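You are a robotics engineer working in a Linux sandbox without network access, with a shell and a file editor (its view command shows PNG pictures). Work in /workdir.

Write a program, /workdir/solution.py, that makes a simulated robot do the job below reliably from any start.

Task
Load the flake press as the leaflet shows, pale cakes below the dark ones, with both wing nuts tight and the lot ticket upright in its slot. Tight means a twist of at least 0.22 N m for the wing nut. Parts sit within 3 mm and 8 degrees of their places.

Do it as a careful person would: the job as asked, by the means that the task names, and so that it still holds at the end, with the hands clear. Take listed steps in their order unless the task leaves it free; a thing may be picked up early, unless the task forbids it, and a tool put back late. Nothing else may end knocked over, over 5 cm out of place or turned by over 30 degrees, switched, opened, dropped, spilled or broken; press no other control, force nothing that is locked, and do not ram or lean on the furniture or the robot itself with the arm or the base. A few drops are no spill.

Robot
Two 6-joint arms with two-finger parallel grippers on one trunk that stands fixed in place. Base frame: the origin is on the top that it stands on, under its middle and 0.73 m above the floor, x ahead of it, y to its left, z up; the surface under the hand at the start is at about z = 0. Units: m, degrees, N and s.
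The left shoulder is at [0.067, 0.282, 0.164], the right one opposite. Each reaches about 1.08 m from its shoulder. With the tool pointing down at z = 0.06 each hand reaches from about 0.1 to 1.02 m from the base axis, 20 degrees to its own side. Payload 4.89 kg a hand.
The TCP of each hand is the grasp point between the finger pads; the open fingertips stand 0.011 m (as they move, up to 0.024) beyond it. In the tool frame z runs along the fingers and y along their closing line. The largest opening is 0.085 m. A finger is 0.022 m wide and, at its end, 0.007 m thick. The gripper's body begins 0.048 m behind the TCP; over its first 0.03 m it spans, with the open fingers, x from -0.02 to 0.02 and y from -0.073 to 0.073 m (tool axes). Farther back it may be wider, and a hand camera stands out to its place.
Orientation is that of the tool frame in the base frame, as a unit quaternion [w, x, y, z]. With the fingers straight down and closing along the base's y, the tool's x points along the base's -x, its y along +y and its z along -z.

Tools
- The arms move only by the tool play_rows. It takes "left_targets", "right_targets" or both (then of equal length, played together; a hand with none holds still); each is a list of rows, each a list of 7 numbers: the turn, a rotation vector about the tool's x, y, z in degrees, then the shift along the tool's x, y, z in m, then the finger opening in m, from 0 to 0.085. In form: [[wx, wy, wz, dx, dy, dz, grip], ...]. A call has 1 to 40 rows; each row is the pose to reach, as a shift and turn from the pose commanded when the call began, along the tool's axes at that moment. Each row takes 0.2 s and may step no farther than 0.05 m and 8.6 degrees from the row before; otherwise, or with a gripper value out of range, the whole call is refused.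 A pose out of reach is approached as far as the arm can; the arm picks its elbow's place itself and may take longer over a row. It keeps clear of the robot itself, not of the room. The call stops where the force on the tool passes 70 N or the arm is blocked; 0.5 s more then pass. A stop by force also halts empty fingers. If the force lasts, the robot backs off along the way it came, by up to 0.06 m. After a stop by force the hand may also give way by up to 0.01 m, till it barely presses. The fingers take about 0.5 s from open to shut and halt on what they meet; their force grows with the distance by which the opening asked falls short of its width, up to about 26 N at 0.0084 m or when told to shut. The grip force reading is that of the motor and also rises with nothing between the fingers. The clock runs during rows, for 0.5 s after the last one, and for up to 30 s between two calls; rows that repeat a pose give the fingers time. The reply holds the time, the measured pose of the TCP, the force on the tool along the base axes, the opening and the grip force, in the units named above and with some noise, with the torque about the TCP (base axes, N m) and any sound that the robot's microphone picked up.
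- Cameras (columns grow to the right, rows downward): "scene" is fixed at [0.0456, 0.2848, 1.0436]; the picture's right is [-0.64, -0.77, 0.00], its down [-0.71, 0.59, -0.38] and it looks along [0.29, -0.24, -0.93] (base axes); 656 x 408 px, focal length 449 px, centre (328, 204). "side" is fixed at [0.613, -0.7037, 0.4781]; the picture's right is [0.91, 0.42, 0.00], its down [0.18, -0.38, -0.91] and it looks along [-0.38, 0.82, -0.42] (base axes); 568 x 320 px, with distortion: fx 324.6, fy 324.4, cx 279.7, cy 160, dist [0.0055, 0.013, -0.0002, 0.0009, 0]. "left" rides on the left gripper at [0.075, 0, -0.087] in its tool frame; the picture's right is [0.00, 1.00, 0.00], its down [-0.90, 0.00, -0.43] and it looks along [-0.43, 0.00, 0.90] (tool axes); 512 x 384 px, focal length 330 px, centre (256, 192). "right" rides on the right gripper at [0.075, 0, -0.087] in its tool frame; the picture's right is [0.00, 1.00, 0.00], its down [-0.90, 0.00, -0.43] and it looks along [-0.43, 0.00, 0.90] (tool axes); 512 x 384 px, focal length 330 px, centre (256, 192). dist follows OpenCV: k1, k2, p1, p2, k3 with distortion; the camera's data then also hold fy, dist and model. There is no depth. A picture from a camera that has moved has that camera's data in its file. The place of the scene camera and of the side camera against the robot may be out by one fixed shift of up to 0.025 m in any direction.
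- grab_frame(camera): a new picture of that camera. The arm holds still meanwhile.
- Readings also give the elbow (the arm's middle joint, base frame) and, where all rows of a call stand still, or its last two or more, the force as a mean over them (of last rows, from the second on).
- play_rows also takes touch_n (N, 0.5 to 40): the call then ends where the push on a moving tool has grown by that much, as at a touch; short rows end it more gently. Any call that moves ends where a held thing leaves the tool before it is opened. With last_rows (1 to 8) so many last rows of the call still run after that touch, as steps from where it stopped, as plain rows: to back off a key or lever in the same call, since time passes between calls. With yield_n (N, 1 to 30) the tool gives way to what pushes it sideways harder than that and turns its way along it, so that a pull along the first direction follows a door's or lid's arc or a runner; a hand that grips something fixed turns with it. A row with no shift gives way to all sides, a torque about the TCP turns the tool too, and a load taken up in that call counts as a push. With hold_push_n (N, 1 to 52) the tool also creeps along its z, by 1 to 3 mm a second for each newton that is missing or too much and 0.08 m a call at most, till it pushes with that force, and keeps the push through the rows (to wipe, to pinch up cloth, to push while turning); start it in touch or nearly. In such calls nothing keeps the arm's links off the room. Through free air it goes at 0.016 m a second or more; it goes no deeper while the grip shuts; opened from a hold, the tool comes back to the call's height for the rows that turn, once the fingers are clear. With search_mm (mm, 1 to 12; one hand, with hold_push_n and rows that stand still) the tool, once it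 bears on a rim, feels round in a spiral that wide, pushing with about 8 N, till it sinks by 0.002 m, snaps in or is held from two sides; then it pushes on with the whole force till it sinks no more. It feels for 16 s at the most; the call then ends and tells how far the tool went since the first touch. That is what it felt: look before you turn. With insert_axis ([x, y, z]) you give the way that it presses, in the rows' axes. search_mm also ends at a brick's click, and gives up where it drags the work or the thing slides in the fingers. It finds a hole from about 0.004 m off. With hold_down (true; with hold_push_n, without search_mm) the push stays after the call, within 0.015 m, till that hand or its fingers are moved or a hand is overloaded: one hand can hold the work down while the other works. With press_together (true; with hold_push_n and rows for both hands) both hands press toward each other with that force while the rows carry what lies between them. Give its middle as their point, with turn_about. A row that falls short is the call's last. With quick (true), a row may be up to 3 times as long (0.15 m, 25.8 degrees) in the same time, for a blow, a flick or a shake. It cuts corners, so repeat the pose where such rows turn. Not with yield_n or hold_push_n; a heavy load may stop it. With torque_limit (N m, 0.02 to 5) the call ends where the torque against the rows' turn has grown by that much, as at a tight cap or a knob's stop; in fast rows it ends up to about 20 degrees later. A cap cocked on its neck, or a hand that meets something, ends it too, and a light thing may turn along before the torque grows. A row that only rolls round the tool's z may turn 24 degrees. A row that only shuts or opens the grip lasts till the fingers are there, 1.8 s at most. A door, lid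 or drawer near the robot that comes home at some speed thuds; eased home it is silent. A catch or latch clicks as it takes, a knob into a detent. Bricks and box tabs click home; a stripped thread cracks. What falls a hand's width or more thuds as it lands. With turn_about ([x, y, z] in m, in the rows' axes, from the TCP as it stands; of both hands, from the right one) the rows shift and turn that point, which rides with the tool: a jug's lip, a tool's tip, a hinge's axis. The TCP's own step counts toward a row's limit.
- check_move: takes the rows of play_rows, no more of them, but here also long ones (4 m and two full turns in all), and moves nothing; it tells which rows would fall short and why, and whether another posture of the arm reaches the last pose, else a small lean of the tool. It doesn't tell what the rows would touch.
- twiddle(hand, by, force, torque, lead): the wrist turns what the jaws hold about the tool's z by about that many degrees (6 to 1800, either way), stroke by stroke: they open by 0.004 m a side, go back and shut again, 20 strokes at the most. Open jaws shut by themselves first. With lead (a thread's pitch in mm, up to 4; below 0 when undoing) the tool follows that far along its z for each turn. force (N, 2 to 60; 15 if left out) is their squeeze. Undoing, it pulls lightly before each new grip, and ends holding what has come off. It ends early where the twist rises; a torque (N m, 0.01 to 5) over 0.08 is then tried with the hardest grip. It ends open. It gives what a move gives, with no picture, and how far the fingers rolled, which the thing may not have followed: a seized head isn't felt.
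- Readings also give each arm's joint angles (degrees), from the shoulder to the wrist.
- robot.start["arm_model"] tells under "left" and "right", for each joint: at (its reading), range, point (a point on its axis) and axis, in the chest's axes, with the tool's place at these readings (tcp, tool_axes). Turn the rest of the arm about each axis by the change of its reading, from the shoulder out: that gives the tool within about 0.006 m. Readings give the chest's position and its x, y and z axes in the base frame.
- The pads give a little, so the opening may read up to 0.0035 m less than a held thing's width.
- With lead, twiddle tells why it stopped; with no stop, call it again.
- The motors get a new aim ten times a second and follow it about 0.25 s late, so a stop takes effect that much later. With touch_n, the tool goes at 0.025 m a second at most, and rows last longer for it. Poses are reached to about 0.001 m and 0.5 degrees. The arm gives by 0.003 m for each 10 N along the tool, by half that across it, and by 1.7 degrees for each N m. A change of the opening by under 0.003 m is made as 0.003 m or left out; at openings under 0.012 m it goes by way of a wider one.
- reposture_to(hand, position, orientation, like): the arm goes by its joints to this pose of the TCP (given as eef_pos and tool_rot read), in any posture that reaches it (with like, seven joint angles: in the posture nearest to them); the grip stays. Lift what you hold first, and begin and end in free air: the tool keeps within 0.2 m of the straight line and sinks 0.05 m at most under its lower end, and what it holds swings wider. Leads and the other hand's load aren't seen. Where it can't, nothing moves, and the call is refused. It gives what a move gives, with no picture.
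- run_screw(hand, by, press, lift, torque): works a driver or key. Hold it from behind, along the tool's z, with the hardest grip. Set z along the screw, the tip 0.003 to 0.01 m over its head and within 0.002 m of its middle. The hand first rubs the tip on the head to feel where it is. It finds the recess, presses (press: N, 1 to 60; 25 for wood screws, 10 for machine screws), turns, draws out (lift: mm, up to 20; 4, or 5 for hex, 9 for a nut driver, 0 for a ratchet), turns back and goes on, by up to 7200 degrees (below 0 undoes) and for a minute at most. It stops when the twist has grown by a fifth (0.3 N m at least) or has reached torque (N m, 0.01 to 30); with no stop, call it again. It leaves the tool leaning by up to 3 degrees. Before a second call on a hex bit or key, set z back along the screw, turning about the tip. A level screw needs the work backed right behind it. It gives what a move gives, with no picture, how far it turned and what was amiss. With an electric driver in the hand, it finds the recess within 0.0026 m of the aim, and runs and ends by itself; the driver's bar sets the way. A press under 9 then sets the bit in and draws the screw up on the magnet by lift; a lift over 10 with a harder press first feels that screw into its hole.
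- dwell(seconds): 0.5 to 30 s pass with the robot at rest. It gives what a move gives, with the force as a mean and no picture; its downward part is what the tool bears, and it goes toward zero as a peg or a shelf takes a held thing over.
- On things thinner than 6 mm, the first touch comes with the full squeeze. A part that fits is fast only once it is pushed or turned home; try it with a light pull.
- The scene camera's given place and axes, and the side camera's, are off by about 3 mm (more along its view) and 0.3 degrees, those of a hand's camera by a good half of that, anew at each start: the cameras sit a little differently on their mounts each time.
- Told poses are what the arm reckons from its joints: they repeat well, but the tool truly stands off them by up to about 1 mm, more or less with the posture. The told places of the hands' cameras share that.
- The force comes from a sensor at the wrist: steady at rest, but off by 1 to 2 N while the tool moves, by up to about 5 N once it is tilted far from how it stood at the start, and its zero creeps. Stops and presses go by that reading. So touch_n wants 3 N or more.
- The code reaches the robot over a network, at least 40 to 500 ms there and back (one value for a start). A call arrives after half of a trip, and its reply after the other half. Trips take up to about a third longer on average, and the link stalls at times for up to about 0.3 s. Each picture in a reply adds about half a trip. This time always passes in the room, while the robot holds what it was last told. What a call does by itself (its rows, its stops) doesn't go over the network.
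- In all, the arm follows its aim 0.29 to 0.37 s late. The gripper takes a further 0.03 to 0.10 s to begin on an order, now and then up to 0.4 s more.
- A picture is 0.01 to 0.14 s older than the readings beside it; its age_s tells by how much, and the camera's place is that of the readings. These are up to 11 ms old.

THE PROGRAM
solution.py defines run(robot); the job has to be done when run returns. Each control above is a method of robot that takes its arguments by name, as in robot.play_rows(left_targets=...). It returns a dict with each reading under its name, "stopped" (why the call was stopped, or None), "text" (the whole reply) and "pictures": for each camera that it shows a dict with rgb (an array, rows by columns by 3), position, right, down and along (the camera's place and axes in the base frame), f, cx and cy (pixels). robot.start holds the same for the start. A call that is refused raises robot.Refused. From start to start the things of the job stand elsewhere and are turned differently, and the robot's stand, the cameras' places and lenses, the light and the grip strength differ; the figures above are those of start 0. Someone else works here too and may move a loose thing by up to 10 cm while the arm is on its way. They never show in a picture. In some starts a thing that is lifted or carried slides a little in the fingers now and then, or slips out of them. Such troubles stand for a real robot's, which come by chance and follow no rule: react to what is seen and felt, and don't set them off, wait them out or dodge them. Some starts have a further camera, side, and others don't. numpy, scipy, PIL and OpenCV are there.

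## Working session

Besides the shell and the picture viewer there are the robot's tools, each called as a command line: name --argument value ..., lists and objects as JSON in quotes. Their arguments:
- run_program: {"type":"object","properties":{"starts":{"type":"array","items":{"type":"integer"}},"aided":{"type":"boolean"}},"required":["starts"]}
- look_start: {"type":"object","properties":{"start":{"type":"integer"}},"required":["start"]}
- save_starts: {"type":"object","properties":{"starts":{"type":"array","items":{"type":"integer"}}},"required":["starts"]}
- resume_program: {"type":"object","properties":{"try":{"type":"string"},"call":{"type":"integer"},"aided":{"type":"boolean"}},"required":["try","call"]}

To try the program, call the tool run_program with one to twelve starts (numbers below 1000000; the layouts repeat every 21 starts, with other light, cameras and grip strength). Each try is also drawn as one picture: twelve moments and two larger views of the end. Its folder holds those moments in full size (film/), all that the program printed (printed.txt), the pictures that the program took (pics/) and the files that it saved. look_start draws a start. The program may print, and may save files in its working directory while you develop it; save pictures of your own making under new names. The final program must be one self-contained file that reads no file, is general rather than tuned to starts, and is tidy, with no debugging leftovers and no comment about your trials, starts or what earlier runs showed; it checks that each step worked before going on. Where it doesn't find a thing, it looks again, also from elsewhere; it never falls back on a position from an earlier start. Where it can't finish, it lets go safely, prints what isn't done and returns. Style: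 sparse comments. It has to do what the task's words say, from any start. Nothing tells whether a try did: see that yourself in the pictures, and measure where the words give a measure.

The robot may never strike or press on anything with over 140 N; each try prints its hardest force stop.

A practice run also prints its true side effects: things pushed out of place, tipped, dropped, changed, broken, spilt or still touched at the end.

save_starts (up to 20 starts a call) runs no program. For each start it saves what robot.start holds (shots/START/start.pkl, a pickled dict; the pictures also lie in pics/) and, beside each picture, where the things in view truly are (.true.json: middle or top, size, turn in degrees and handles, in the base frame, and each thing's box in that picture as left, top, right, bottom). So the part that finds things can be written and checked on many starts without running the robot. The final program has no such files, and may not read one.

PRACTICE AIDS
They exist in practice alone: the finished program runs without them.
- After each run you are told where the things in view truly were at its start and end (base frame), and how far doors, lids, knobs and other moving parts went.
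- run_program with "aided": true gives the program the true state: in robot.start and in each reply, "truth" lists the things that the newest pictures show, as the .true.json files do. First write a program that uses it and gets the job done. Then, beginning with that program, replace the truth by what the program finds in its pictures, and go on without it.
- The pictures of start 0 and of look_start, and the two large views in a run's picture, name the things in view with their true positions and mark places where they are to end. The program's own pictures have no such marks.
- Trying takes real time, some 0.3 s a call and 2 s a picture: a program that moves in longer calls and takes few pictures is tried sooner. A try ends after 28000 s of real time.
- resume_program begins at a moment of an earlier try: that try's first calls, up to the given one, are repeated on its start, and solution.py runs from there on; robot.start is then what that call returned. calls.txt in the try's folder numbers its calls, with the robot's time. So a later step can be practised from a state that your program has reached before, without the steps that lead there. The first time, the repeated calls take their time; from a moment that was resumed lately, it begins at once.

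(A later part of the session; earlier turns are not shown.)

```bash
cd /workdir && sed -n 1,480p solution.py
```

```text
"""Load the flake press: cakes, plates, followers, yoke, springs, wing nuts and the lot ticket."""
import contextlib
import itertools
from collections import namedtuple
from functools import lru_cache

import cv2
import numpy as np
from numpy.linalg import inv, norm
from scipy.spatial import ConvexHull
from scipy.spatial.transform import Rotation

MM = 0.001
X, Y, Z = np.eye(3)


class Setback(Exception):
    """A step didn't work; the job goes on after a fresh look."""


# ---------------------------------------------------------------- poses

def pose(p=(0, 0, 0), R=np.eye(3)):
    T = np.eye(4)
    T[:3, :3], T[:3, 3] = R, p
    return T


def shift(x=0, y=0, z=0):
    return pose((x, y, z))


def turn(axis, degrees):
    return pose(R=Rotation.from_rotvec(np.radians(degrees) * axis).as_matrix())


def twist(v):
    return pose(v[:3], Rotation.from_rotvec(v[3:]).as_matrix())


def untwist(T):
    return np.concatenate([T[:3, 3], Rotation.from_matrix(T[:3, :3]).as_rotvec()])


def carry(T, points):
    return np.asarray(points) @ T[:3, :3].T + T[:3, 3]


def unit(v):
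    return v / max(norm(v), 1e-12)


def angle(a, b):
    return np.degrees(np.arccos(np.clip(unit(a) @ unit(b), -1, 1)))


def heading(v):
    return np.degrees(np.arctan2(v[1], v[0]))


def wrap(degrees):
    return (degrees + 180) % 360 - 180


def swing(a, b):
    return unit(np.cross(a, b)) * angle(a, b)


def apart(A, B):
    return norm(A[:3, 3] - B[:3, 3])


def turned(A, B):
    return np.degrees(np.arccos(np.clip((np.trace(A[:3, :3].T @ B[:3, :3]) - 1) / 2, -1, 1)))


DOWN = turn(Y, 180)


def pointing(p, yaw, pitch=0):
    return pose(p) @ turn(Z, yaw) @ DOWN @ turn(Y, pitch)


def segment_distance(points, a, b):
    t = np.clip((points - a) @ (b - a) / ((b - a) @ (b - a)), 0, 1)
    return norm(points - a - t[:, None] * (b - a), axis=1).min()


# ---------------------------------------------------------------- shapes, drawn in mm

def box(xs, ys, zs):
    return np.array(list(itertools.product(xs, ys, zs)), float)


def brick(x, y, z):
    return box((-x / 2, x / 2), (-y / 2, y / 2), (-z / 2, z / 2))


def circle(radius, z, x=0):
    a = np.linspace(0, 2 * np.pi, 24, endpoint=False)
    return np.column_stack([x + radius * np.cos(a), radius * np.sin(a), np.full(24, z)])


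def cylinder(radius, z0, z1, x=0):
    return np.vstack([circle(radius, z0, x), circle(radius, z1, x)])


class Shape:
    """A union of convex solids, with the outlines of its holes as (polygon, face normal)."""

    def __init__(self, solids, holes=(), step=2.0):
        self.solids = [s * MM for s in solids]
        self.corners = np.vstack(self.solids)
        self.size = np.ptp(self.corners, axis=0)
        self.faces, edges, skin = [], [], []
        for solid in self.solids:
            hull = ConvexHull(solid)
            self.faces.append(np.unique(hull.equations.round(6), axis=0))
            for i, corners in enumerate(hull.simplices):
                a, b, c = solid[corners]
                count = int(max(norm(b - a), norm(c - a)) / (3 * MM)) + 2
                u, v = np.mgrid[0:1:count * 1j, 0:1:count * 1j].reshape(2, -1, 1)
                skin.append((a + u * (b - a) + v * (c - a))[(u + v <= 1.001)[:, 0]])
                for k, j in enumerate(hull.neighbors[i]):
                    n, m = hull.equations[i, :3], hull.equations[j, :3]
                    if i < j and n @ m < 0.9999:
                        edges.append((*solid[np.delete(corners, k)], n, m))
        for outline, normal in holes:
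            edges += [(a * MM, b * MM, normal, normal) for a, b in zip(outline, np.roll(outline, 1, axis=0))]
        skin = np.vstack(skin)
        self.skin = skin[np.unique((skin / (3 * MM)).round(), axis=0, return_index=True)[1]]
        samples = []
        for a, b, n, m in edges:
            count = max(1, round(norm(b - a) / (step * MM)))
            samples += [(a + (b - a) * (k + 0.5) / count, unit(b - a), n, m) for k in range(count)]
        self.points, self.tangents, self.left, self.right = np.array(samples).transpose(1, 0, 2)
        fold = (self.left * self.right).sum(1)
        self.crisp = (fold < 0.8) | (fold > 0.99999)

    def hides(self, points, eye):
        hidden = np.zeros(len(points), bool)
        for faces in self.faces:
            depth = points @ faces[:, :3].T + faces[:, 3] + 0.15 * MM
            rate = (eye - points) @ faces[:, :3].T
            with np.errstate(divide='ignore', invalid='ignore'):
                t = -depth / rate
            hidden |= np.where(rate < 0, t, 0).max(1).clip(0) < np.where(rate >= 0, t, 1).min(1).clip(None, 1)
        return hidden


BED_TOP, GUIDE_TOP, STUD_TOP, SLOT_TOP, TICKET_TOP, BOARD_TOP = 18, 63, 131, 30, 68, 11
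POCKET_X, STUD_X, SLOT_Y = 36.2, 89.2, -37.6


def press_solids():
    solids = [box((-104.2, 104.2), (-44.6, 44.6), (0, BED_TOP)),
              box((-18.7, 18.7), (SLOT_Y - 5.3, SLOT_Y + 5.3), (BED_TOP, SLOT_TOP))]
    section = ((27.3, BED_TOP), (29.8, BED_TOP), (29.8, GUIDE_TOP), (29.4, GUIDE_TOP), (27.3, GUIDE_TOP - 6))
    wall = np.array([(across, along, z) for across, z in section for along in (15, 29.8)])
    for end in (-1, 1):
        solids.append(np.vstack([cylinder(4, BED_TOP, STUD_TOP - 2, end * STUD_X), circle(3, STUD_TOP, end * STUD_X)]))
        for sx, sy, order in itertools.product((-1, 1), (-1, 1), ([0, 1, 2], [1, 0, 2])):
            solids.append(wall[:, order] * (sx, sy, 1) + (end * POCKET_X, 0, 0))
    return solids


def nut_solids():
    outline = ((8, 2.7), (17.2, 7.7), (20, 16.3), (17.1, 21), (11.1, 20.2), (7.6, 10))
    wing = np.array([(x, y, z - 10.5) for x, z in outline for y in (-1.9, 1.9)])
    return [cylinder(9, -10.5, -0.5), wing, wing * (-1, 1, 1)]


CAKE = Shape([brick(50, 50, 16)])
SHAPES = {
    'pale cake': CAKE,
    'dark cake': CAKE,
    'parting plate': Shape([brick(50, 50, 5)]),
    'follower block': Shape([brick(50, 50, 28)]),
    'yoke bar': Shape([brick(208, 28, 12)],
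                      [(circle(4.9, 6 * s, STUD_X * end), Z * s) for s in (-1, 1) for end in (-1, 1)], step=3),
    'die spring': Shape([cylinder(9, -13, 13)], [(circle(5.4, 13 * s), Z * s) for s in (-1, 1)]),
    'wing nut': Shape(nut_solids(), [(circle(4, -0.5), Z), (circle(4, -10.5), -Z)], step=1.5),
    'lot ticket': Shape([brick(30, 4, 50)]),
}
FLAT_PLATE = Shape([np.vstack([box((-25, 25), (-25, 25), [2.5]), brick(34, 34, 5)])])  # only its top shows
PRESS = Shape(press_solids(), [(box((-16.5, 16.5), (SLOT_Y - 3.2, SLOT_Y + 3.2), [SLOT_TOP])[[0, 1, 3, 2]], Z)], step=4)


# ---------------------------------------------------------------- the arms

OPEN = 0.085
CLOTH_TOP = 0.055  # what passes lower than this may catch a crumpled cloth
CAMERA = shift(0.075, 0, -0.087) @ turn(Y, -25.5) @ turn(Z, 90)


def fingertip(gap):
    return np.sqrt(0.0575 ** 2 - (gap / 2 - 0.0055) ** 2) - 0.033


@lru_cache(None)
def hand_boxes(gap_mm):
    """The gripper in its tool frame as boxes (low corner, high corner); the pads come first."""
    h, tip = gap_mm / 2, fingertip(gap_mm * MM) / MM
    wide = 63 + 0.26 * h
    finger = [(11, h, h + 7.5, tip - 38, tip), (8, h + 7, h + 13.5, tip - 40, tip - 6),
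              (14.5, h - 1, h + 33, tip - 60, tip - 39), (19, h / 2, (h + 33 + wide) / 2 + 4, tip - 78, tip - 60)]
    boxes = [((-w, min(s * a, s * b), z0), (w, max(s * a, s * b), z1)) for w, a, b, z0, z1 in finger for s in (-1, 1)]
    boxes += [((-20, -wide, -100), (20, wide, tip - 78)), ((-38, -38, -200), (38, 38, -100)),
              ((-56, -18, -122), (-35, 18, -84)), ((37, -8, -128), (70, 8, -103)),
              ((62, -16, -119), (70, 16, -90)), ((70, -16, -119), (101, 16, -81))]
    return np.array(boxes) * MM


def hand_corners(gap):
    boxes = hand_boxes(round(gap / MM))
    picks = np.array(list(itertools.product((0, 1), repeat=3)))
    return boxes[:, picks, np.arange(3)]


def box_distance(points, boxes):
    beyond = np.abs(points[:, None] - boxes.mean(1)) - np.ptp(boxes, axis=1) / 2
    return (norm(beyond.clip(0), axis=2) + beyond.max(2).clip(None, 0)).min(1)


class Hand:
    def __init__(self, robot, side):
        self.robot, self.side = robot, side
        self.sign = 1 if side == 'left' else -1
        self.shoulder = np.add(robot.start['arm_model'][side]['point'][0], robot.start['chest position'])
        self.home = pointing((0.45, 0.45 * self.sign, 0.36), 0)
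        self.mount, self.calibrated, self.cast = np.eye(4), False, None
        self.load = self.width = self.taken_at = None
        self.read(robot.start)
        self.aim = self.T
        self.grip = min(self.gap, OPEN)

    def read(self, reply):
        w, *xyz = reply[self.side + '_tool_rot']
        self.T = pose(reply[self.side + '_eef_pos'], Rotation.from_quat([*xyz, w]).as_matrix())
        self.gap = reply[self.side + '_finger_gap']
        self.torque = np.array(reply[self.side + '_wrist_torque'])
        self.reply = reply

    def posture(self, T):
        """For a tool pose: the room left to the robot's own body, the wrist's roll, and the wrist's links."""
        wrist = carry(T, -0.242 * Z)
        away = wrist - self.shoulder
        if norm(away[:2]) < 0.15:
            return -1, 0, None
        bearing = np.arctan2(away[1], away[0]) + self.sign * np.arcsin(0.1337 / norm(away[:2]))
        out = np.array([np.cos(bearing), np.sin(bearing), 0])
        across = np.cross(Z, out)
        link = unit(np.cross(T[:3, 2], across))
        knuckle = wrist - 0.0997 * link
        u, h = (knuckle - self.shoulder) @ out, knuckle[2] - self.shoulder[2]
        cosine = (u * u + h * h - 0.4265 ** 2 - 0.392 ** 2) / (2 * 0.4265 * 0.392)
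        if not -0.928 < cosine < 0.97 or abs(T[:3, 2] @ across) > 0.94:
            return -1, 0, None
        bend = np.arccos(cosine)
        lift = np.arctan2(u, h) - np.arctan2(0.392 * np.sin(bend), 0.4265 + 0.392 * cosine)
        roll = np.degrees(np.arctan2(-T[:3, 1] @ link, -T[:3, 0] @ link))
        if abs(roll) > 173 or np.degrees(lift + bend + np.arctan2(link[2], link @ out)) > 265:
            return -1, roll, None
        joint = self.shoulder - self.sign * 0.138 * across
        elbow = joint + 0.4265 * (np.sin(lift) * out + np.cos(lift) * Z)
        rim = carry(T, [(0, s * y, z) for s in (-1, 1) for y, z in ((0.045, 0.01), (0.065, -0.04), (0.065, -0.09))]
                    + [(0.085, 0, -0.095), (-0.05, 0, -0.1)])
        axis = carry(T, np.linspace(-0.06, -0.242, 5)[:, None] * Z)
        reach = np.vstack([np.linspace(joint, elbow, 6), np.linspace(elbow + self.sign * 0.13 * across, knuckle, 6)])
        room = min(segment_distance(rim, self.shoulder * (1, 1, 0), self.shoulder) - 0.11,
                   segment_distance(rim, self.shoulder, joint) - 0.1,
                   segment_distance(rim, joint, elbow) - 0.1,
                   segment_distance(axis, self.shoulder, joint) - 0.135,
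                   segment_distance(axis, joint, elbow) - 0.135,
                   segment_distance(reach[:7], 0 * Z, Z) - 0.155,
                   segment_distance(np.vstack([reach, axis]), 0 * Z, Z) - 0.12,
                   segment_distance(rim, 0 * Z, 0.08 * Z) - 0.1,
                   segment_distance(rim, 0 * Z, Z) - 0.07)
        return room, roll, ((carry(T, -0.19 * Z), wrist), (wrist, knuckle), (knuckle, reach[-3]))

    def room(self, T, obstacles, gap=None, load=None):
        """How far the arm, the hand and what it holds stay from all else, less the margins."""
        room, _, links = self.posture(T)
        if room < 0:
            return room
        gap = self.gap if gap is None else gap
        points, margins = obstacles.points, obstacles.margins
        corners = carry(T, hand_corners(gap)).reshape(-1, 3)
        room = min(0.02, (corners[:, 2] - obstacles.floor(corners)).min() - 0.8 * MM)
        for a, b in links:
            room = min(room, min(a[2], b[2]) - 0.075)
            tall = points[points[:, 2] > min(a[2], b[2]) - 0.095][::3]
            if len(tall):
                room = min(room, segment_distance(tall, a, b) - 0.075)
        local = carry(inv(T), points)
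        near = (np.abs(local - (0.022, 0, -0.088)) < (0.1, 0.095, 0.133)).all(1)
        if room > 0 and near.any():
            room = min(room, (box_distance(local[near], hand_boxes(round(gap / MM))) - margins[near]).min())
        if room > 0 and load is not None:
            half = load.shape.size / 2
            local = carry(inv(load.T), local)
            near = (np.abs(local) < half + 0.03).all(1)
            if near.any():
                room = min(room, (box_distance(local[near], np.array([[-half, half]])) - margins[near]).min())
        return room

    def lowest(self, T):
        fingers = carry(T, hand_corners(self.gap))[..., 2].min()
        return min(fingers, self.load.at(T @ self.load.T).foot) if self.load else fingers

    def line(self, A, B, fractions):
        """Poses from A to B, rolling the way that the wrist allows."""
        leans = [swing(-Z, T[:3, 2]) for T in (A, B)]
        yaws = [heading((turn(-lean, 1) @ T)[:3, 1]) - 90 for lean, T in zip(leans, (A, B))]
        change = wrap(yaws[1] - yaws[0])
        if abs(self.posture(B)[1] - self.posture(A)[1] - change) > 180:
            change -= np.copysign(360, change)
        return [pose(A[:3, 3] + t * (B - A)[:3, 3]) @ turn(leans[0] + t * (leans[1] - leans[0]), 1)
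                @ pointing((0, 0, 0), yaws[0] + t * change) for t in fractions]

    def leg(self, A, B, stride=0.045, degrees=8.0, ease=False):
        probes = self.line(A, B, np.linspace(0, 1, 5))
        count = max(apart(A, B) / stride, 4 * max(map(turned, probes, probes[1:])) / degrees, 1)
        t = np.linspace(0, 1, int(np.ceil(count * (1.5 if ease else 1))) + 1)[1:]
        return self.line(A, B, t * t * (3 - 2 * t) if ease else t)

    def rows(self, poses):
        rows, last = [], np.zeros(3)
        for T in poses:
            step = untwist(inv(self.aim) @ T)
            spin = np.degrees(step[3:])
            last = min(spin, spin - 360 * unit(spin), key=lambda v: norm(v - last))
            rows.append([*last.tolist(), *step[:3].tolist(), float(self.grip)])
        return {self.side + '_targets': rows}

    def play(self, poses, **options):
        """Run through these poses; False if a touch or a limit ended the move."""
        while poses:
            count = next((i for i, T in enumerate(poses[:40]) if i and turned(self.aim, T) > 165), 40)
            batch, poses = poses[:count], poses[count:]
            self.read(self.robot.play_rows(**self.rows(batch), **options))
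            ended = self.reply['stopped'] or 'out of reach' in self.reply['text']
            trust = 1 if ended or 'hold_push_n' in options or 'yield_n' in options else 0 if poses else 0.25
            self.aim = batch[-1] @ twist(trust * untwist(inv(batch[-1]) @ self.T))
            if ended:
                return False
            if poses and trust:
                poses = self.leg(self.aim, poses[0]) + poses[1:]
        return True

    def move(self, T, stride=0.045, **options):
        return self.play(self.leg(self.aim, T, stride, ease=not options) + [T], **options)

    def set_grip(self, opening):
        self.grip = float(np.clip(opening, 0, OPEN))
        self.play([self.aim] * 2)

    def close_on(self, width):
        """Meet a thing of this width in small steps, lest it be flipped, and shut hard only if it is there."""
        for opening in width + np.array([0.004, 0, -0.004, -0.008]):
            if opening > 0.012:
                self.set_grip(opening)
        if self.gap > width - 0.0035:
            self.set_grip(0)

    @property
    def lost_load(self):
        return self.load is not None and abs(self.gap - self.width) > min(0.004, self.width / 2)

    def release(self, spare):
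        self.load = None
        self.set_grip(max(self.grip, self.gap + spare))

    def roll(self, degrees, depth=0, pace=20, **options):
        count = int(np.ceil(abs(degrees) / pace))
        poses = [self.aim @ turn(Z, degrees * t) @ shift(z=depth * t) for t in np.linspace(0, 1, count + 1)[1:]]
        self.read(self.robot.play_rows(**self.rows(poses + poses[-1:] * 2), **options))
        self.aim = self.T if self.reply['stopped'] else poses[-1]
        return not self.reply['stopped']

    @property
    def roll_left(self):
        return self.posture(self.aim)[1] + 168

    def take_new_hold(self, back):
        """Open wider than a nut's wings, roll back if the wrist has room for it, and shut again."""
        self.set_grip(0.05)
        if self.roll_left + back < 336:
            self.roll(-back)
        self.set_grip(0)

    def route(self, goal, obstacles, then=()):
        """Waypoints to the goal that keep clear of the bench and that the robot can follow."""
        def raised(T, outward):
            p = T[:3, 3] + outward * unit((T[:3, 3] - self.shoulder) * (1, 1, 0))
            return pose((p[0], p[1], max(p[2], 0.19)), T[:3, :3])

        if min(self.posture(T)[0] for T in (goal, *then)) < 0:
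            return None
        hub = pointing((0.38, 0.12 * self.sign, 0.27), 0)
        ways = [[raised(self.aim, a), raised(goal, b)] for a, b in itertools.product((0, 0.06), repeat=2)]
        ways += [[raised(self.aim, a), hub, raised(goal, a)] for a in (0, 0.06, 0.12)]
        skims = norm((goal - self.aim)[:2, 3]) > 0.03 and min(map(self.lowest, (self.aim, goal))) < CLOTH_TOP
        ways = ways + [[]] if skims else [[]] + ways
        first = self.room(self.T, obstacles, load=self.load)
        refusals = 0
        for way in ways:
            stops = [self.aim] + [T for T in way if min(apart(T, self.aim), apart(T, goal)) > MM] + [goal]
            path = [T for A, B in zip(stops, stops[1:]) for T in self.leg(A, B, 0.02, 10)]
            rolls = [self.posture(T)[1] for T in path]
            if np.abs(np.diff(rolls)).max(initial=0) > 90:
                continue
            wanted = [min(0.015, 0.3 * apart(T, goal), min(first, 0) + 0.3 * apart(T, self.T)) for T in path]
            if any(self.room(T, obstacles, load=self.load) < least for T, least in zip(path, wanted)):
                continue
            checks = [T for A, B in zip(stops, stops[1:]) for T in self.leg(A, B, 0.12, 40)] + list(then)
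            if 'every row is in reach' in self.robot.check_move(**self.rows(checks[:40]))['text']:
                return stops
            refusals += 1
            if refusals == 3:
                break
        return None

    def follow(self, stops):
        path = [T for A, B in zip(stops, stops[1:]) for T in self.leg(A, B, ease=self.load is not None)]
        return self.play(path + [stops[-1]] * 2)

    def go(self, goal, obstacles, then=()):
        stops = self.route(goal, obstacles, then)
        return stops is not None and self.follow(stops)

    def look(self):
        return View(self.robot.grab_frame(camera=self.side)['pictures'][self.side], self)


# ---------------------------------------------------------------- seeing

COLOURS = {'pale cake': 'yellow', 'wing nut': 'yellow', 'lot ticket': 'yellow', 'dark cake': 'brown', 'yoke bar': 'red',
           'die spring': 'blue', 'parting plate': 'white', 'follower block': 'white', 'press': 'steel'}
MAT_CHROMA = np.array([-0.2, -0.12])


def ramp(x, zero, one):
    return np.clip((x - zero) / (one - zero), 0, 1)


class Part:
    def __init__(self, kind, T, held=False):
        self.kind, self.T, self.held = kind, T, held
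        self.colour = COLOURS[kind]
        self.score, self.measured, self.balked = 0, False, False

    @property
    def shape(self):
        if self.kind == 'parting plate' and abs(self.T[2, 2]) > 0.9:
            return FLAT_PLATE
        return PRESS if self.kind == 'press' else SHAPES[self.kind]

    @property
    def upright(self):
        return self.T[2, 2] > 0.85

    @property
    def on_edge(self):
        return self.kind == 'yoke bar' and abs(self.T[2, 2]) < 0.5

    @property
    def slotted(self):
        return self.kind == 'lot ticket' and self.upright

    @property
    def solids(self):
        return [carry(self.T, solid) for solid in self.shape.solids]

    @property
    def skin(self):
        return carry(self.T, self.shape.skin)

    @property
    def foot(self):
```

```bash
cd /workdir && awk '{ if (length>m) m=length } END {print m}' solution.py; awk 'length>130' solution.py | wc -l
```

```text
133
6
```

run_program --starts '[700000,700001,700002,700003,700004,700005,700006,700007,700008,700009,700010,700011]'

```text
start 700000: the program ran to its end; ended at 1467 s after 848 calls; force stops 0; side effects: none; picture: runs/072_start700000/film.png
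truly, at the start (base frame, m): press bed middle [0.327, 0.074, 0.065], turned 20.0 degrees; pale leaf cake middle [0.205, 0.394, 0.019], turned -30.0 degrees; dark leaf cake middle [0.3, 0.38, 0.019], turned 158.0 degrees; parting plate middle [0.312, -0.085, 0.023], turned -90.0 degrees; follower block middle [0.415, 0.37, 0.025], turned -58.0 degrees; die spring middle [0.244, 0.187, 0.009], turned 0.0 degrees; pale leaf cake middle [0.206, 0.276, 0.019], turned -12.0 degrees; dark leaf cake middle [0.338, 0.273, 0.019], turned -88.0 degrees; parting plate middle [0.312, -0.17, 0.023], turned -90.0 degrees; follower block middle [0.444, 0.212, 0.021], turned 0.0 degrees; die spring middle [0.285, 0.264, 0.024], turned -21.0 degrees; yoke bar middle [0.4, -0.15, 0.017], turned -90.0 degrees; lot ticket middle [0.315, -0.235, 0.036], turned 180.0 degrees; wing nut middle [0.217, -0.086, 0.022], turned -130.0 degrees; wing nut middle [0.254, -0.242, 0.022], turned -89.0 degrees; flake press leaflet middle [0.595, 0.057, 0.133], turned -87.0 degrees
truly, at the end (base frame, m): press bed middle [0.328, 0.074, 0.065], turned 20.0 degrees; pale leaf cake middle [0.362, 0.086, 0.026], turned -160.0 degrees; dark leaf cake middle [0.362, 0.086, 0.047], turned 110.0 degrees; parting plate middle [0.294, 0.061, 0.036], turned -70.0 degrees; follower block middle [0.362, 0.086, 0.069], turned -71.0 degrees; die spring middle [0.244, 0.045, 0.108], turned 174.0 degrees; pale leaf cake middle [0.293, 0.061, 0.026], turned 20.0 degrees; dark leaf cake middle [0.294, 0.061, 0.047], turned -70.0 degrees; parting plate middle [0.362, 0.087, 0.036], turned -160.0 degrees; follower block middle [0.294, 0.061, 0.069], turned 20.0 degrees; die spring middle [0.411, 0.104, 0.108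], turned -39.0 degrees; yoke bar middle [0.327, 0.074, 0.089], turned -160.0 degrees; lot ticket middle [0.34, 0.038, 0.043], turned -160.0 degrees; wing nut middle [0.411, 0.104, 0.131], turned 11.0 degrees; wing nut middle [0.244, 0.044, 0.131], turned 102.0 degrees; filter flannel middle [0.425, -0.403, 0.02], its own corners [[0.413, -0.408, 0.001], [0.348, -0.49, 0.01], [0.378, -0.491, 0.041], [0.548, -0.341, 0.001]], 26% lying open
The press is loaded.

start 700001: the program ran to its end; ended at 1511 s after 857 calls; force stops 0; side effects: none; picture: runs/072_start700001/film.png
truly, at the start (base frame, m): press bed middle [0.284, 0.095, 0.065], turned 173.0 degrees; pale leaf cake middle [0.226, 0.404, 0.019], turned -93.0 degrees; dark leaf cake middle [0.308, 0.408, 0.019], turned -93.0 degrees; parting plate middle [0.312, -0.071, 0.023], turned -88.0 degrees; follower block middle [0.386, 0.429, 0.025], turned -52.0 degrees; die spring middle [0.342, 0.27, 0.024], turned -81.0 degrees; pale leaf cake middle [0.192, 0.276, 0.018], turned 153.0 degrees; dark leaf cake middle [0.312, 0.323, 0.019], turned -83.0 degrees; parting plate middle [0.314, -0.155, 0.023], turned -88.0 degrees; follower block middle [0.441, 0.265, 0.022], turned 92.0 degrees; die spring middle [0.367, 0.31, 0.024], turned 35.0 degrees; yoke bar middle [0.402, -0.133, 0.017], turned -88.0 degrees; lot ticket middle [0.319, -0.22, 0.036], turned -178.0 degrees; wing nut middle [0.259, -0.043, 0.022], turned 78.0 degrees; wing nut middle [0.177, -0.175, 0.007], turned -86.0 degrees; flake press leaflet middle [0.58, 0.088, 0.133], turned -91.0 degrees
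truly, at the end (base frame, m): press bed middle [0.284, 0.095, 0.065], turned 173.0 degrees; pale leaf cake middle [0.249, 0.1, 0.026], turned -97.0 degrees; dark leaf cake middle [0.321, 0.09, 0.047], turned -97.0 degrees; parting plate middle [0.249, 0.1, 0.036], turned -97.0 degrees; follower block middle [0.321, 0.09, 0.069], turned -97.0 degrees; die spring middle [0.373, 0.083, 0.108], turned -121.0 degrees; pale leaf cake middle [0.319, 0.091, 0.026], turned -7.0 degrees; dark leaf cake middle [0.249, 0.099, 0.047], turned -97.0 degrees; parting plate middle [0.32, 0.091, 0.036], turned 173.0 degrees; follower block middle [0.249, 0.099, 0.069], turned 83.0 degrees; die spring middle [0.196, 0.106, 0.107], turned -1.0 degrees; yoke bar middle [0.285, 0.094, 0.089], turned 173.0 degrees; lot ticket middle [0.289, 0.132, 0.043], turned 173.0 degrees; wing nut middle [0.196, 0.106, 0.131], turned 113.0 degrees; wing nut middle [0.372, 0.084, 0.131], turned -172.0 degrees; filter flannel middle [0.425, -0.403, 0.02], its own corners [[0.413, -0.408, 0.001], [0.348, -0.49, 0.01], [0.378, -0.491, 0.041], [0.548, -0.341, 0.001]], 26% lying open
The press is loaded.

start 700002: the program ran to its end; ended at 1437 s after 879 calls; force stops 0; side effects: none; picture: runs/072_start700002/film.png
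truly, at the start (base frame, m): press bed middle [0.303, 0.058, 0.065], turned -159.0 degrees; pale leaf cake middle [0.216, 0.39, 0.019], turned -27.0 degrees; dark leaf cake middle [0.208, 0.228, 0.019], turned 46.0 degrees; parting plate middle [0.312, -0.085, 0.023], turned -90.0 degrees; follower block middle [0.305, 0.34, 0.025], turned -170.0 degrees; die spring middle [0.401, 0.269, 0.024], turned 57.0 degrees; pale leaf cake middle [0.233, 0.315, 0.019], turned -85.0 degrees; dark leaf cake middle [0.331, 0.246, 0.019], turned -125.0 degrees; parting plate middle [0.312, -0.17, 0.023], turned -90.0 degrees; follower block middle [0.412, 0.213, 0.025], turned 8.0 degrees; die spring middle [0.29, 0.411, 0.024], turned -145.0 degrees; yoke bar middle [0.4, -0.15, 0.017], turned -90.0 degrees; lot ticket middle [0.315, -0.235, 0.036], turned 180.0 degrees; wing nut middle [0.18, -0.172, 0.009], turned -91.0 degrees; wing nut middle [0.258, -0.205, 0.022], turned -80.0 degrees; flake press leaflet middle [0.586, 0.041, 0.133], turned -90.0 degrees
truly, at the end (base frame, m): press bed middle [0.303, 0.058, 0.065], turned -159.0 degrees; pale leaf cake middle [0.27, 0.044, 0.026], turned 21.0 degrees; dark leaf cake middle [0.27, 0.044, 0.047], turned 111.0 degrees; parting plate middle [0.27, 0.044, 0.036], turned -69.0 degrees; follower block middle [0.271, 0.045, 0.069], turned -159.0 degrees; die spring middle [0.221, 0.026, 0.108], turned 3.0 degrees; pale leaf cake middle [0.338, 0.071, 0.026], turned 111.0 degrees; dark leaf cake middle [0.337, 0.07, 0.047], turned -69.0 degrees; parting plate middle [0.338, 0.071, 0.036], turned -159.0 degrees; follower block middle [0.337, 0.07, 0.069], turned 111.0 degrees; die spring middle [0.387, 0.09, 0.108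], turned -165.0 degrees; yoke bar middle [0.304, 0.057, 0.089], turned -159.0 degrees; lot ticket middle [0.289, 0.093, 0.043], turned -159.0 degrees; wing nut middle [0.386, 0.09, 0.131], turned 105.0 degrees; wing nut middle [0.22, 0.026, 0.131], turned 32.0 degrees; filter flannel middle [0.425, -0.403, 0.02], its own corners [[0.413, -0.408, 0.001], [0.348, -0.49, 0.01], [0.378, -0.491, 0.041], [0.547, -0.341, 0.001]], 26% lying open
Setback: the die spring has been moved.
The press is loaded.

start 700003: the program ran to its end; ended at 1614 s after 862 calls; force stops 0; side effects: none; picture: runs/072_start700003/film.png
truly, at the start (base frame, m): press bed middle [0.288, -0.028, 0.065], turned 19.0 degrees; pale leaf cake middle [0.215, 0.316, 0.019], turned 152.0 degrees; dark leaf cake middle [0.306, 0.308, 0.019], turned -89.0 degrees; parting plate middle [0.308, -0.179, 0.023], turned -88.0 degrees; follower block middle [0.383, 0.342, 0.025], turned 74.0 degrees; die spring middle [0.328, 0.171, 0.024], turned 31.0 degrees; pale leaf cake middle [0.211, 0.155, 0.019], turned 50.0 degrees; dark leaf cake middle [0.314, 0.224, 0.019], turned -79.0 degrees; parting plate middle [0.311, -0.264, 0.023], turned -88.0 degrees; follower block middle [0.425, 0.25, 0.025], turned 161.0 degrees; die spring middle [0.413, 0.162, 0.024], turned -155.0 degrees; yoke bar middle [0.398, -0.241, 0.017], turned -88.0 degrees; lot ticket middle [0.317, -0.329, 0.036], turned -178.0 degrees; wing nut middle [0.238, -0.21, 0.022], turned -130.0 degrees; wing nut middle [0.234, -0.321, 0.022], turned -51.0 degrees; flake press leaflet middle [0.584, -0.083, 0.133], turned -88.0 degrees
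truly, at the end (base frame, m): press bed middle [0.287, -0.028, 0.065], turned 19.0 degrees; pale leaf cake middle [0.253, -0.039, 0.026], turned -161.0 degrees; dark leaf cake middle [0.321, -0.017, 0.047], turned -72.0 degrees; parting plate middle [0.254, -0.04, 0.036], turned -71.0 degrees; follower block middle [0.321, -0.017, 0.069], turned 109.0 degrees; die spring middle [0.372, 0.0, 0.108], turned 12.0 degrees; pale leaf cake middle [0.322, -0.017, 0.026], turned -71.0 degrees; dark leaf cake middle [0.253, -0.041, 0.047], turned 19.0 degrees; parting plate middle [0.322, -0.017, 0.036], turned -161.0 degrees; follower block middle [0.253, -0.04, 0.069], turned -161.0 degrees; die spring middle [0.202, -0.056, 0.108], turned 173.0 degrees; yoke bar middle [0.287, -0.028, 0.089], turned -161.0 degrees; lot ticket middle [0.299, -0.064, 0.043], turned 19.0 degrees; wing nut middle [0.372, 0.0, 0.131], turned -15.0 degrees; wing nut middle [0.203, -0.057, 0.131], turned 108.0 degrees; filter flannel middle [0.425, -0.503, 0.02], its own corners [[0.413, -0.508, 0.001], [0.348, -0.59, 0.01], [0.378, -0.591, 0.041], [0.547, -0.441, 0.001]], 26% lying open
Setback: the lot ticket has slipped out of the fingers.
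The press is loaded.

start 700004: the program ran to its end; ended at 1635 s after 854 calls; force stops 0; side effects: none; picture: runs/072_start700004/film.png
truly, at the start (base frame, m): press bed middle [0.273, -0.006, 0.065], turned -160.0 degrees; pale leaf cake middle [0.202, 0.296, 0.019], turned -33.0 degrees; dark leaf cake middle [0.315, 0.3, 0.019], turned -95.0 degrees; parting plate middle [0.319, -0.183, 0.023], turned -93.0 degrees; follower block middle [0.397, 0.3, 0.025], turned -90.0 degrees; die spring middle [0.427, 0.127, 0.024], turned -127.0 degrees; pale leaf cake middle [0.203, 0.135, 0.019], turned -67.0 degrees; dark leaf cake middle [0.285, 0.21, 0.019], turned 88.0 degrees; parting plate middle [0.314, -0.268, 0.023], turned -93.0 degrees; follower block middle [0.393, 0.187, 0.025], turned -67.0 degrees; die spring middle [0.333, 0.153, 0.024], turned -31.0 degrees; yoke bar middle [0.403, -0.253, 0.017], turned -93.0 degrees; lot ticket middle [0.314, -0.333, 0.036], turned 177.0 degrees; wing nut middle [0.24, -0.184, 0.022], turned 87.0 degrees; wing nut middle [0.229, -0.26, 0.022], turned 73.0 degrees; flake press leaflet middle [0.584, -0.028, 0.133], turned -87.0 degrees
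truly, at the end (base frame, m): press bed middle [0.273, -0.007, 0.065], turned -160.0 degrees; pale leaf cake middle [0.239, -0.02, 0.026], turned 20.0 degrees; dark leaf cake middle [0.308, 0.005, 0.047], turned -70.0 degrees; parting plate middle [0.239, -0.019, 0.036], turned -70.0 degrees; follower block middle [0.308, 0.005, 0.069], turned -70.0 degrees; die spring middle [0.357, 0.024, 0.108], turned -142.0 degrees; pale leaf cake middle [0.308, 0.005, 0.026], turned -160.0 degrees; dark leaf cake middle [0.239, -0.02, 0.047], turned 110.0 degrees; parting plate middle [0.307, 0.005, 0.036], turned -160.0 degrees; follower block middle [0.239, -0.02, 0.069], turned -70.0 degrees; die spring middle [0.189, -0.038, 0.107], turned -60.0 degrees; yoke bar middle [0.273, -0.008, 0.089], turned -160.0 degrees; lot ticket middle [0.261, 0.028, 0.043], turned -160.0 degrees; wing nut middle [0.357, 0.023, 0.131], turned 161.0 degrees; wing nut middle [0.189, -0.037, 0.131], turned 111.0 degrees; filter flannel middle [0.425, -0.503, 0.02], its own corners [[0.413, -0.508, 0.001], [0.348, -0.59, 0.01], [0.378, -0.591, 0.041], [0.548, -0.441, 0.001]], 26% lying open
The press is loaded.

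start 700005: the program ran to its end; ended at 1401 s after 800 calls; force stops 0; side effects: none; picture: runs/072_start700005/film.png
truly, at the start (base frame, m): press bed middle [0.281, 0.114, 0.065], turned -1.0 degrees; pale leaf cake middle [0.217, 0.391, 0.019], turned 51.0 degrees; dark leaf cake middle [0.322, 0.411, 0.019], turned -41.0 degrees; parting plate middle [0.303, -0.091, 0.023], turned -88.0 degrees; follower block middle [0.408, 0.296, 0.025], turned 67.0 degrees; die spring middle [0.256, 0.212, 0.024], turned -175.0 degrees; pale leaf cake middle [0.214, 0.282, 0.019], turned 138.0 degrees; dark leaf cake middle [0.322, 0.325, 0.019], turned -59.0 degrees; parting plate middle [0.306, -0.176, 0.023], turned -88.0 degrees; follower block middle [0.412, 0.211, 0.025], turned 0.0 degrees; die spring middle [0.303, 0.216, 0.024], turned 82.0 degrees; yoke bar middle [0.394, -0.152, 0.017], turned -88.0 degrees; lot ticket middle [0.312, -0.241, 0.036], turned -178.0 degrees; wing nut middle [0.198, -0.101, 0.022], turned -97.0 degrees; wing nut middle [0.217, -0.162, 0.022], turned -161.0 degrees; flake press leaflet middle [0.586, 0.041, 0.133], turned -95.0 degrees
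truly, at the end (base frame, m): press bed middle [0.281, 0.113, 0.065], turned -1.0 degrees; pale leaf cake middle [0.246, 0.113, 0.026], turned -91.0 degrees; dark leaf cake middle [0.316, 0.113, 0.047], turned -91.0 degrees; parting plate middle [0.245, 0.113, 0.036], turned -91.0 degrees; follower block middle [0.317, 0.112, 0.069], turned 89.0 degrees; die spring middle [0.37, 0.112, 0.108], turned 173.0 degrees; pale leaf cake middle [0.317, 0.112, 0.026], turned 89.0 degrees; dark leaf cake middle [0.245, 0.113, 0.047], turned -91.0 degrees; parting plate middle [0.317, 0.112, 0.036], turned 179.0 degrees; follower block middle [0.246, 0.112, 0.069], turned -1.0 degrees; die spring middle [0.192, 0.115, 0.108], turned 44.0 degrees; yoke bar middle [0.281, 0.112, 0.089], turned 179.0 degrees; lot ticket middle [0.28, 0.075, 0.043], turned 179.0 degrees; wing nut middle [0.37, 0.111, 0.131], turned 11.0 degrees; wing nut middle [0.192, 0.114, 0.131], turned -58.0 degrees; filter flannel middle [0.425, -0.403, 0.02], its own corners [[0.413, -0.408, 0.001], [0.348, -0.49, 0.01], [0.378, -0.491, 0.041], [0.548, -0.341, 0.001]], 26% lying open
The press is loaded.

start 700006: the program ran to its end; ended at 1382 s after 766 calls; force stops 0; side effects: none; picture: runs/072_start700006/film.png
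truly, at the start (base frame, m): press bed middle [0.329, -0.012, 0.065], turned -19.0 degrees; pale leaf cake middle [0.197, 0.302, 0.018], turned -132.0 degrees; dark leaf cake middle [0.3, 0.314, 0.019], turned 0.0 degrees; parting plate middle [0.32, -0.183, 0.023], turned -94.0 degrees; follower block middle [0.397, 0.3, 0.025], turned -90.0 degrees; die spring middle [0.249, 0.158, 0.024], turned 68.0 degrees; pale leaf cake middle [0.204, 0.219, 0.019], turned -18.0 degrees; dark leaf cake middle [0.315, 0.215, 0.019], turned -85.0 degrees; parting plate middle [0.314, -0.267, 0.023], turned -94.0 degrees; follower block middle [0.397, 0.215, 0.025], turned -90.0 degrees; die spring middle [0.333, 0.131, 0.024], turned 67.0 degrees; yoke bar middle [0.403, -0.254, 0.017], turned -94.0 degrees; lot ticket middle [0.312, -0.332, 0.036], turned 176.0 degrees; wing nut middle [0.264, -0.137, 0.022], turned 127.0 degrees; wing nut middle [0.222, -0.203, 0.022], turned -150.0 degrees; flake press leaflet middle [0.587, 0.066, 0.133], turned -91.0 degrees
truly, at the end (base frame, m): press bed middle [0.328, -0.013, 0.065], turned -19.0 degrees; pale leaf cake middle [0.295, -0.002, 0.026], turned -109.0 degrees; dark leaf cake middle [0.363, -0.025, 0.047], turned -19.0 degrees; parting plate middle [0.295, -0.002, 0.036], turned -109.0 degrees; follower block middle [0.363, -0.025, 0.069], turned -109.0 degrees; die spring middle [0.413, -0.041, 0.108], turned 70.0 degrees; pale leaf cake middle [0.362, -0.024, 0.026], turned -109.0 degrees; dark leaf cake middle [0.294, 0.0, 0.047], turned -108.0 degrees; parting plate middle [0.363, -0.024, 0.036], turned 161.0 degrees; follower block middle [0.295, -0.002, 0.069], turned -108.0 degrees; die spring middle [0.244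, 0.016, 0.108], turned 45.0 degrees; yoke bar middle [0.328, -0.012, 0.089], turned 161.0 degrees; lot ticket middle [0.316, -0.048, 0.043], turned 161.0 degrees; wing nut middle [0.413, -0.041, 0.131], turned -25.0 degrees; wing nut middle [0.244, 0.016, 0.131], turned -22.0 degrees; filter flannel middle [0.425, -0.503, 0.02], its own corners [[0.413, -0.508, 0.001], [0.348, -0.59, 0.01], [0.378, -0.591, 0.041], [0.547, -0.441, 0.001]], 26% lying open
The press is loaded.

start 700007: the program ran to its end; ended at 1445 s after 823 calls; force stops 0; side effects: none; picture: runs/072_start700007/film.png
truly, at the start (base frame, m): press bed middle [0.315, -0.015, 0.065], turned -90.0 degrees; pale leaf cake middle [0.238, 0.324, 0.019], turned -29.0 degrees; dark leaf cake middle [0.315, 0.3, 0.019], turned -95.0 degrees; parting plate middle [0.312, -0.185, 0.023], turned -90.0 degrees; follower block middle [0.397, 0.3, 0.025], turned -90.0 degrees; die spring middle [0.224, 0.088, 0.009], turned -180.0 degrees; pale leaf cake middle [0.233, 0.215, 0.019], turned -85.0 degrees; dark leaf cake middle [0.315, 0.215, 0.019], turned -85.0 degrees; parting plate middle [0.312, -0.27, 0.023], turned -90.0 degrees; follower block middle [0.439, 0.213, 0.023], turned -33.0 degrees; die spring middle [0.365, 0.137, 0.024], turned 90.0 degrees; yoke bar middle [0.42, -0.18, 0.017], turned -87.0 degrees; lot ticket middle [0.315, -0.335, 0.036], turned 180.0 degrees; wing nut middle [0.235, -0.219, 0.022], turned 135.0 degrees; wing nut middle [0.217, -0.318, 0.022], turned -172.0 degrees; flake press leaflet middle [0.612, -0.025, 0.133], turned -91.0 degrees
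truly, at the end (base frame, m): press bed middle [0.315, -0.014, 0.065], turned -91.0 degrees; pale leaf cake middle [0.317, 0.021, 0.026], turned -91.0 degrees; dark leaf cake middle [0.315, -0.05, 0.047], turned 179.0 degrees; parting plate middle [0.316, -0.051, 0.036], turned -1.0 degrees; follower block middle [0.316, -0.051, 0.069], turned 180.0 degrees; die spring middle [0.316, -0.103, 0.108], turned -5.0 degrees; pale leaf cake middle [0.315, -0.049, 0.026], turned -1.0 degrees; dark leaf cake middle [0.316, 0.022, 0.047], turned 180.0 degrees; parting plate middle [0.317, 0.021, 0.036], turned -91.0 degrees; follower block middle [0.317, 0.022, 0.069], turned -91.0 degrees; die spring middle [0.317, 0.075, 0.108], turned 60.0 degrees; yoke bar middle [0.316, -0.015, 0.089], turned -91.0 degrees; lot ticket middle [0.278, -0.014, 0.043], turned -90.0 degrees; wing nut middle [0.316, 0.075, 0.131], turned -73.0 degrees; wing nut middle [0.315, -0.103, 0.131], turned 169.0 degrees; filter flannel middle [0.425, -0.503, 0.02], its own corners [[0.413, -0.508, 0.001], [0.348, -0.59, 0.01], [0.378, -0.591, 0.041], [0.547, -0.441, 0.001]], 26% lying open
The press is loaded.

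start 700008: the program ran to its end; ended at 1493 s after 811 calls; force stops 0; side effects: none; picture: runs/072_start700008/film.png
truly, at the start (base frame, m): press bed middle [0.322, 0.049, 0.065], turned 22.0 degrees; pale leaf cake middle [0.216, 0.341, 0.019], turned -41.0 degrees; dark leaf cake middle [0.32, 0.385, 0.019], turned -178.0 degrees; parting plate middle [0.307, -0.135, 0.023], turned -88.0 degrees; follower block middle [0.398, 0.353, 0.025], turned -90.0 degrees; die spring middle [0.317, 0.218, 0.024], turned -97.0 degrees; pale leaf cake middle [0.246, 0.262, 0.019], turned -11.0 degrees; dark leaf cake middle [0.316, 0.268, 0.019], turned -85.0 degrees; parting plate middle [0.31, -0.22, 0.023], turned -88.0 degrees; follower block middle [0.398, 0.268, 0.025], turned -90.0 degrees; die spring middle [0.398, 0.211, 0.024], turned 34.0 degrees; yoke bar middle [0.397, -0.198, 0.017], turned -88.0 degrees; lot ticket middle [0.315, -0.285, 0.036], turned -178.0 degrees; wing nut middle [0.231, -0.165, 0.022], turned -112.0 degrees; wing nut middle [0.255, -0.227, 0.022], turned -110.0 degrees; flake press leaflet middle [0.604, 0.139, 0.133], turned -93.0 degrees
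truly, at the end (base frame, m): press bed middle [0.322, 0.048, 0.065], turned 22.0 degrees; pale leaf cake middle [0.356, 0.061, 0.026], turned -158.0 degrees; dark leaf cake middle [0.355, 0.062, 0.047], turned 112.0 degrees; parting plate middle [0.289, 0.034, 0.036], turned -68.0 degrees; follower block middle [0.356, 0.062, 0.069], turned -68.0 degrees; die spring middle [0.404, 0.082, 0.108], turned -112.0 degrees; pale leaf cake middle [0.288, 0.035, 0.026], turned 22.0 degrees; dark leaf cake middle [0.289, 0.034, 0.047], turned 22.0 degrees; parting plate middle [0.356, 0.062, 0.036], turned -158.0 degrees; follower block middle [0.288, 0.035, 0.069], turned 23.0 degrees; die spring middle [0.239, 0.015, 0.108], turned -14.0 degrees; yoke bar middle [0.323, 0.048, 0.089], turned -158.0 degrees; lot ticket middle [0.336, 0.013, 0.043], turned -158.0 degrees; wing nut middle [0.404, 0.081, 0.131], turned 0.0 degrees; wing nut middle [0.24, 0.015, 0.131], turned -73.0 degrees; filter flannel middle [0.425, -0.453, 0.02], its own corners [[0.413, -0.458, 0.001], [0.348, -0.54, 0.01], [0.378, -0.541, 0.041], [0.548, -0.391, 0.001]], 26% lying open
Setback: the die spring has been moved.
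The press is loaded.

start 700009: the program ran to its end; ended at 1528 s after 958 calls; force stops 0; side effects: none; picture: runs/072_start700009/film.png
truly, at the start (base frame, m): press bed middle [0.351, 0.095, 0.065], turned 30.0 degrees; pale leaf cake middle [0.204, 0.388, 0.019], turned 49.0 degrees; dark leaf cake middle [0.284, 0.415, 0.019], turned 90.0 degrees; parting plate middle [0.308, -0.083, 0.023], turned -83.0 degrees; follower block middle [0.397, 0.4, 0.025], turned -90.0 degrees; die spring middle [0.4, 0.227, 0.024], turned 89.0 degrees; pale leaf cake middle [0.194, 0.244, 0.017], turned 23.0 degrees; dark leaf cake middle [0.315, 0.315, 0.019], turned -85.0 degrees; parting plate middle [0.318, -0.168, 0.023], turned -83.0 degrees; follower block middle [0.397, 0.315, 0.025], turned -90.0 degrees; die spring middle [0.316, 0.246, 0.024], turned 44.0 degrees; yoke bar middle [0.403, -0.137, 0.017], turned -83.0 degrees; lot ticket middle [0.329, -0.232, 0.036], turned -173.0 degrees; wing nut middle [0.215, -0.127, 0.022], turned -38.0 degrees; wing nut middle [0.243, -0.241, 0.022], turned -142.0 degrees; flake press leaflet middle [0.617, 0.046, 0.133], turned -90.0 degrees
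truly, at the end (base frame, m): press bed middle [0.351, 0.095, 0.065], turned 30.0 degrees; pale leaf cake middle [0.383, 0.112, 0.026], turned -60.0 degrees; dark leaf cake middle [0.382, 0.112, 0.047], turned 120.0 degrees; parting plate middle [0.321, 0.077, 0.036], turned -60.0 degrees; follower block middle [0.32, 0.076, 0.069], turned -60.0 degrees; die spring middle [0.275, 0.05, 0.108], turned 52.0 degrees; pale leaf cake middle [0.321, 0.077, 0.026], turned 30.0 degrees; dark leaf cake middle [0.32, 0.077, 0.047], turned -60.0 degrees; parting plate middle [0.383, 0.112, 0.036], turned -150.0 degrees; follower block middle [0.383, 0.113, 0.069], turned -60.0 degrees; die spring middle [0.429, 0.139, 0.107], turned 42.0 degrees; yoke bar middle [0.352, 0.095, 0.089], turned -150.0 degrees; lot ticket middle [0.37, 0.063, 0.043], turned -150.0 degrees; wing nut middle [0.274, 0.051, 0.131], turned 162.0 degrees; wing nut middle [0.428, 0.139, 0.131], turned -115.0 degrees; filter flannel middle [0.425, -0.403, 0.02], its own corners [[0.413, -0.408, 0.001], [0.348, -0.49, 0.01], [0.378, -0.491, 0.041], [0.548, -0.341, 0.001]], 26% lying open
Setback: the pale cake has been moved.
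Setback: no follower block is in sight.
Setback: the follower block has slipped out of the fingers.
The press is loaded.

start 700010: the program ran to its end; ended at 1559 s after 848 calls; force stops 0; side effects: none; picture: runs/072_start700010/film.png
truly, at the start (base frame, m): press bed middle [0.294, -0.014, 0.065], turned 168.0 degrees; pale leaf cake middle [0.208, 0.338, 0.019], turned 96.0 degrees; dark leaf cake middle [0.315, 0.302, 0.019], turned -100.0 degrees; parting plate middle [0.308, -0.193, 0.023], turned -86.0 degrees; follower block middle [0.388, 0.198, 0.025], turned 168.0 degrees; die spring middle [0.288, 0.162, 0.024], turned 128.0 degrees; pale leaf cake middle [0.232, 0.262, 0.019], turned -105.0 degrees; dark leaf cake middle [0.308, 0.217, 0.019], turned -90.0 degrees; parting plate middle [0.314, -0.278, 0.023], turned -86.0 degrees; follower block middle [0.427, 0.1, 0.021], turned 77.0 degrees; die spring middle [0.201, 0.145, 0.024], turned 51.0 degrees; yoke bar middle [0.4, -0.252, 0.017], turned -86.0 degrees; lot ticket middle [0.322, -0.343, 0.036], turned -176.0 degrees; wing nut middle [0.239, -0.24, 0.022], turned -104.0 degrees; wing nut middle [0.253, -0.342, 0.022], turned 146.0 degrees; filter flannel middle [0.425, -0.503, 0.02], its own corners [[0.413, -0.508, 0.001], [0.348, -0.59, 0.01], [0.378, -0.591, 0.041], [0.547, -0.441, 0.001]], 26% lying open
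truly, at the end (base frame, m): press bed middle [0.294, -0.014, 0.065], turned 167.0 degrees; pale leaf cake middle [0.259, -0.005, 0.026], turned 168.0 degrees; dark leaf cake middle [0.33, -0.022, 0.047], turned -103.0 degrees; parting plate middle [0.259, -0.005, 0.036], turned -103.0 degrees; follower block middle [0.26, -0.006, 0.069], turned 167.0 degrees; die spring middle [0.382, -0.034, 0.108], turned 108.0 degrees; pale leaf cake middle [0.329, -0.022, 0.026], turned 77.0 degrees; dark leaf cake middle [0.26, -0.006, 0.047], turned -103.0 degrees; parting plate middle [0.329, -0.021, 0.036], turned -13.0 degrees; follower block middle [0.33, -0.022, 0.069], turned 78.0 degrees; die spring middle [0.207, 0.005, 0.108], turned 32.0 degrees; yoke bar middle [0.295, -0.014, 0.089], turned 167.0 degrees; lot ticket middle [0.302, 0.023, 0.043], turned 167.0 degrees; wing nut middle [0.207, 0.006, 0.131], turned 17.0 degrees; wing nut middle [0.381, -0.033, 0.131], turned -92.0 degrees; filter flannel middle [0.425, -0.503, 0.02], its own corners [[0.413, -0.508, 0.001], [0.348, -0.59, 0.01], [0.378, -0.591, 0.041], [0.547, -0.441, 0.001]], 26% lying open
Setback: the dark cake does not show in its place.
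The press is loaded.

start 700011: the program ran to its end; ended at 1634 s after 976 calls; force stops 0; side effects: none; picture: runs/072_start700011/film.png
truly, at the start (base frame, m): press bed middle [0.319, 0.088, 0.065], turned 3.0 degrees; pale leaf cake middle [0.223, 0.422, 0.019], turned -90.0 degrees; dark leaf cake middle [0.301, 0.452, 0.019], turned -8.0 degrees; parting plate middle [0.314, -0.037, 0.023], turned -94.0 degrees; follower block middle [0.397, 0.45, 0.025], turned -90.0 degrees; die spring middle [0.272, 0.265, 0.024], turned 178.0 degrees; pale leaf cake middle [0.195, 0.313, 0.018], turned 137.0 degrees; dark leaf cake middle [0.315, 0.365, 0.019], turned -85.0 degrees; parting plate middle [0.308, -0.121, 0.023], turned -94.0 degrees; follower block middle [0.428, 0.314, 0.025], turned -41.0 degrees; die spring middle [0.365, 0.287, 0.024], turned 90.0 degrees; yoke bar middle [0.404, -0.117, 0.017], turned -72.0 degrees; lot ticket middle [0.306, -0.186, 0.036], turned 176.0 degrees; wing nut middle [0.231, -0.131, 0.022], turned 124.0 degrees; wing nut middle [0.213, -0.184, 0.022], turned -47.0 degrees; cake board middle [0.315, 0.375, 0.006], turned -90.0 degrees
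truly, at the end (base frame, m): press bed middle [0.319, 0.087, 0.065], turned 3.0 degrees; pale leaf cake middle [0.354, 0.089, 0.026], turned -87.0 degrees; dark leaf cake middle [0.355, 0.089, 0.047], turned -88.0 degrees; parting plate middle [0.283, 0.085, 0.036], turned -87.0 degrees; follower block middle [0.355, 0.088, 0.069], turned -88.0 degrees; die spring middle [0.408, 0.091, 0.108], turned 154.0 degrees; pale leaf cake middle [0.284, 0.085, 0.026], turned -87.0 degrees; dark leaf cake middle [0.284, 0.086, 0.047], turned -177.0 degrees; parting plate middle [0.355, 0.089, 0.036], turned -178.0 degrees; follower block middle [0.283, 0.086, 0.069], turned -88.0 degrees; die spring middle [0.23, 0.082, 0.108], turned 52.0 degrees; yoke bar middle [0.318, 0.087, 0.089], turned -178.0 degrees; lot ticket middle [0.321, 0.049, 0.043], turned -177.0 degrees; wing nut middle [0.23, 0.083, 0.131], turned 113.0 degrees; wing nut middle [0.408, 0.092, 0.131], turned -176.0 degrees; filter flannel middle [0.425, -0.353, 0.02], its own corners [[0.413, -0.358, 0.001], [0.348, -0.44, 0.01], [0.378, -0.441, 0.041], [0.547, -0.291, 0.001]], 26% lying open
Setback: the dark cake has slipped out of the fingers.
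Setback: the wing nut has been moved.
The press is loaded.
```

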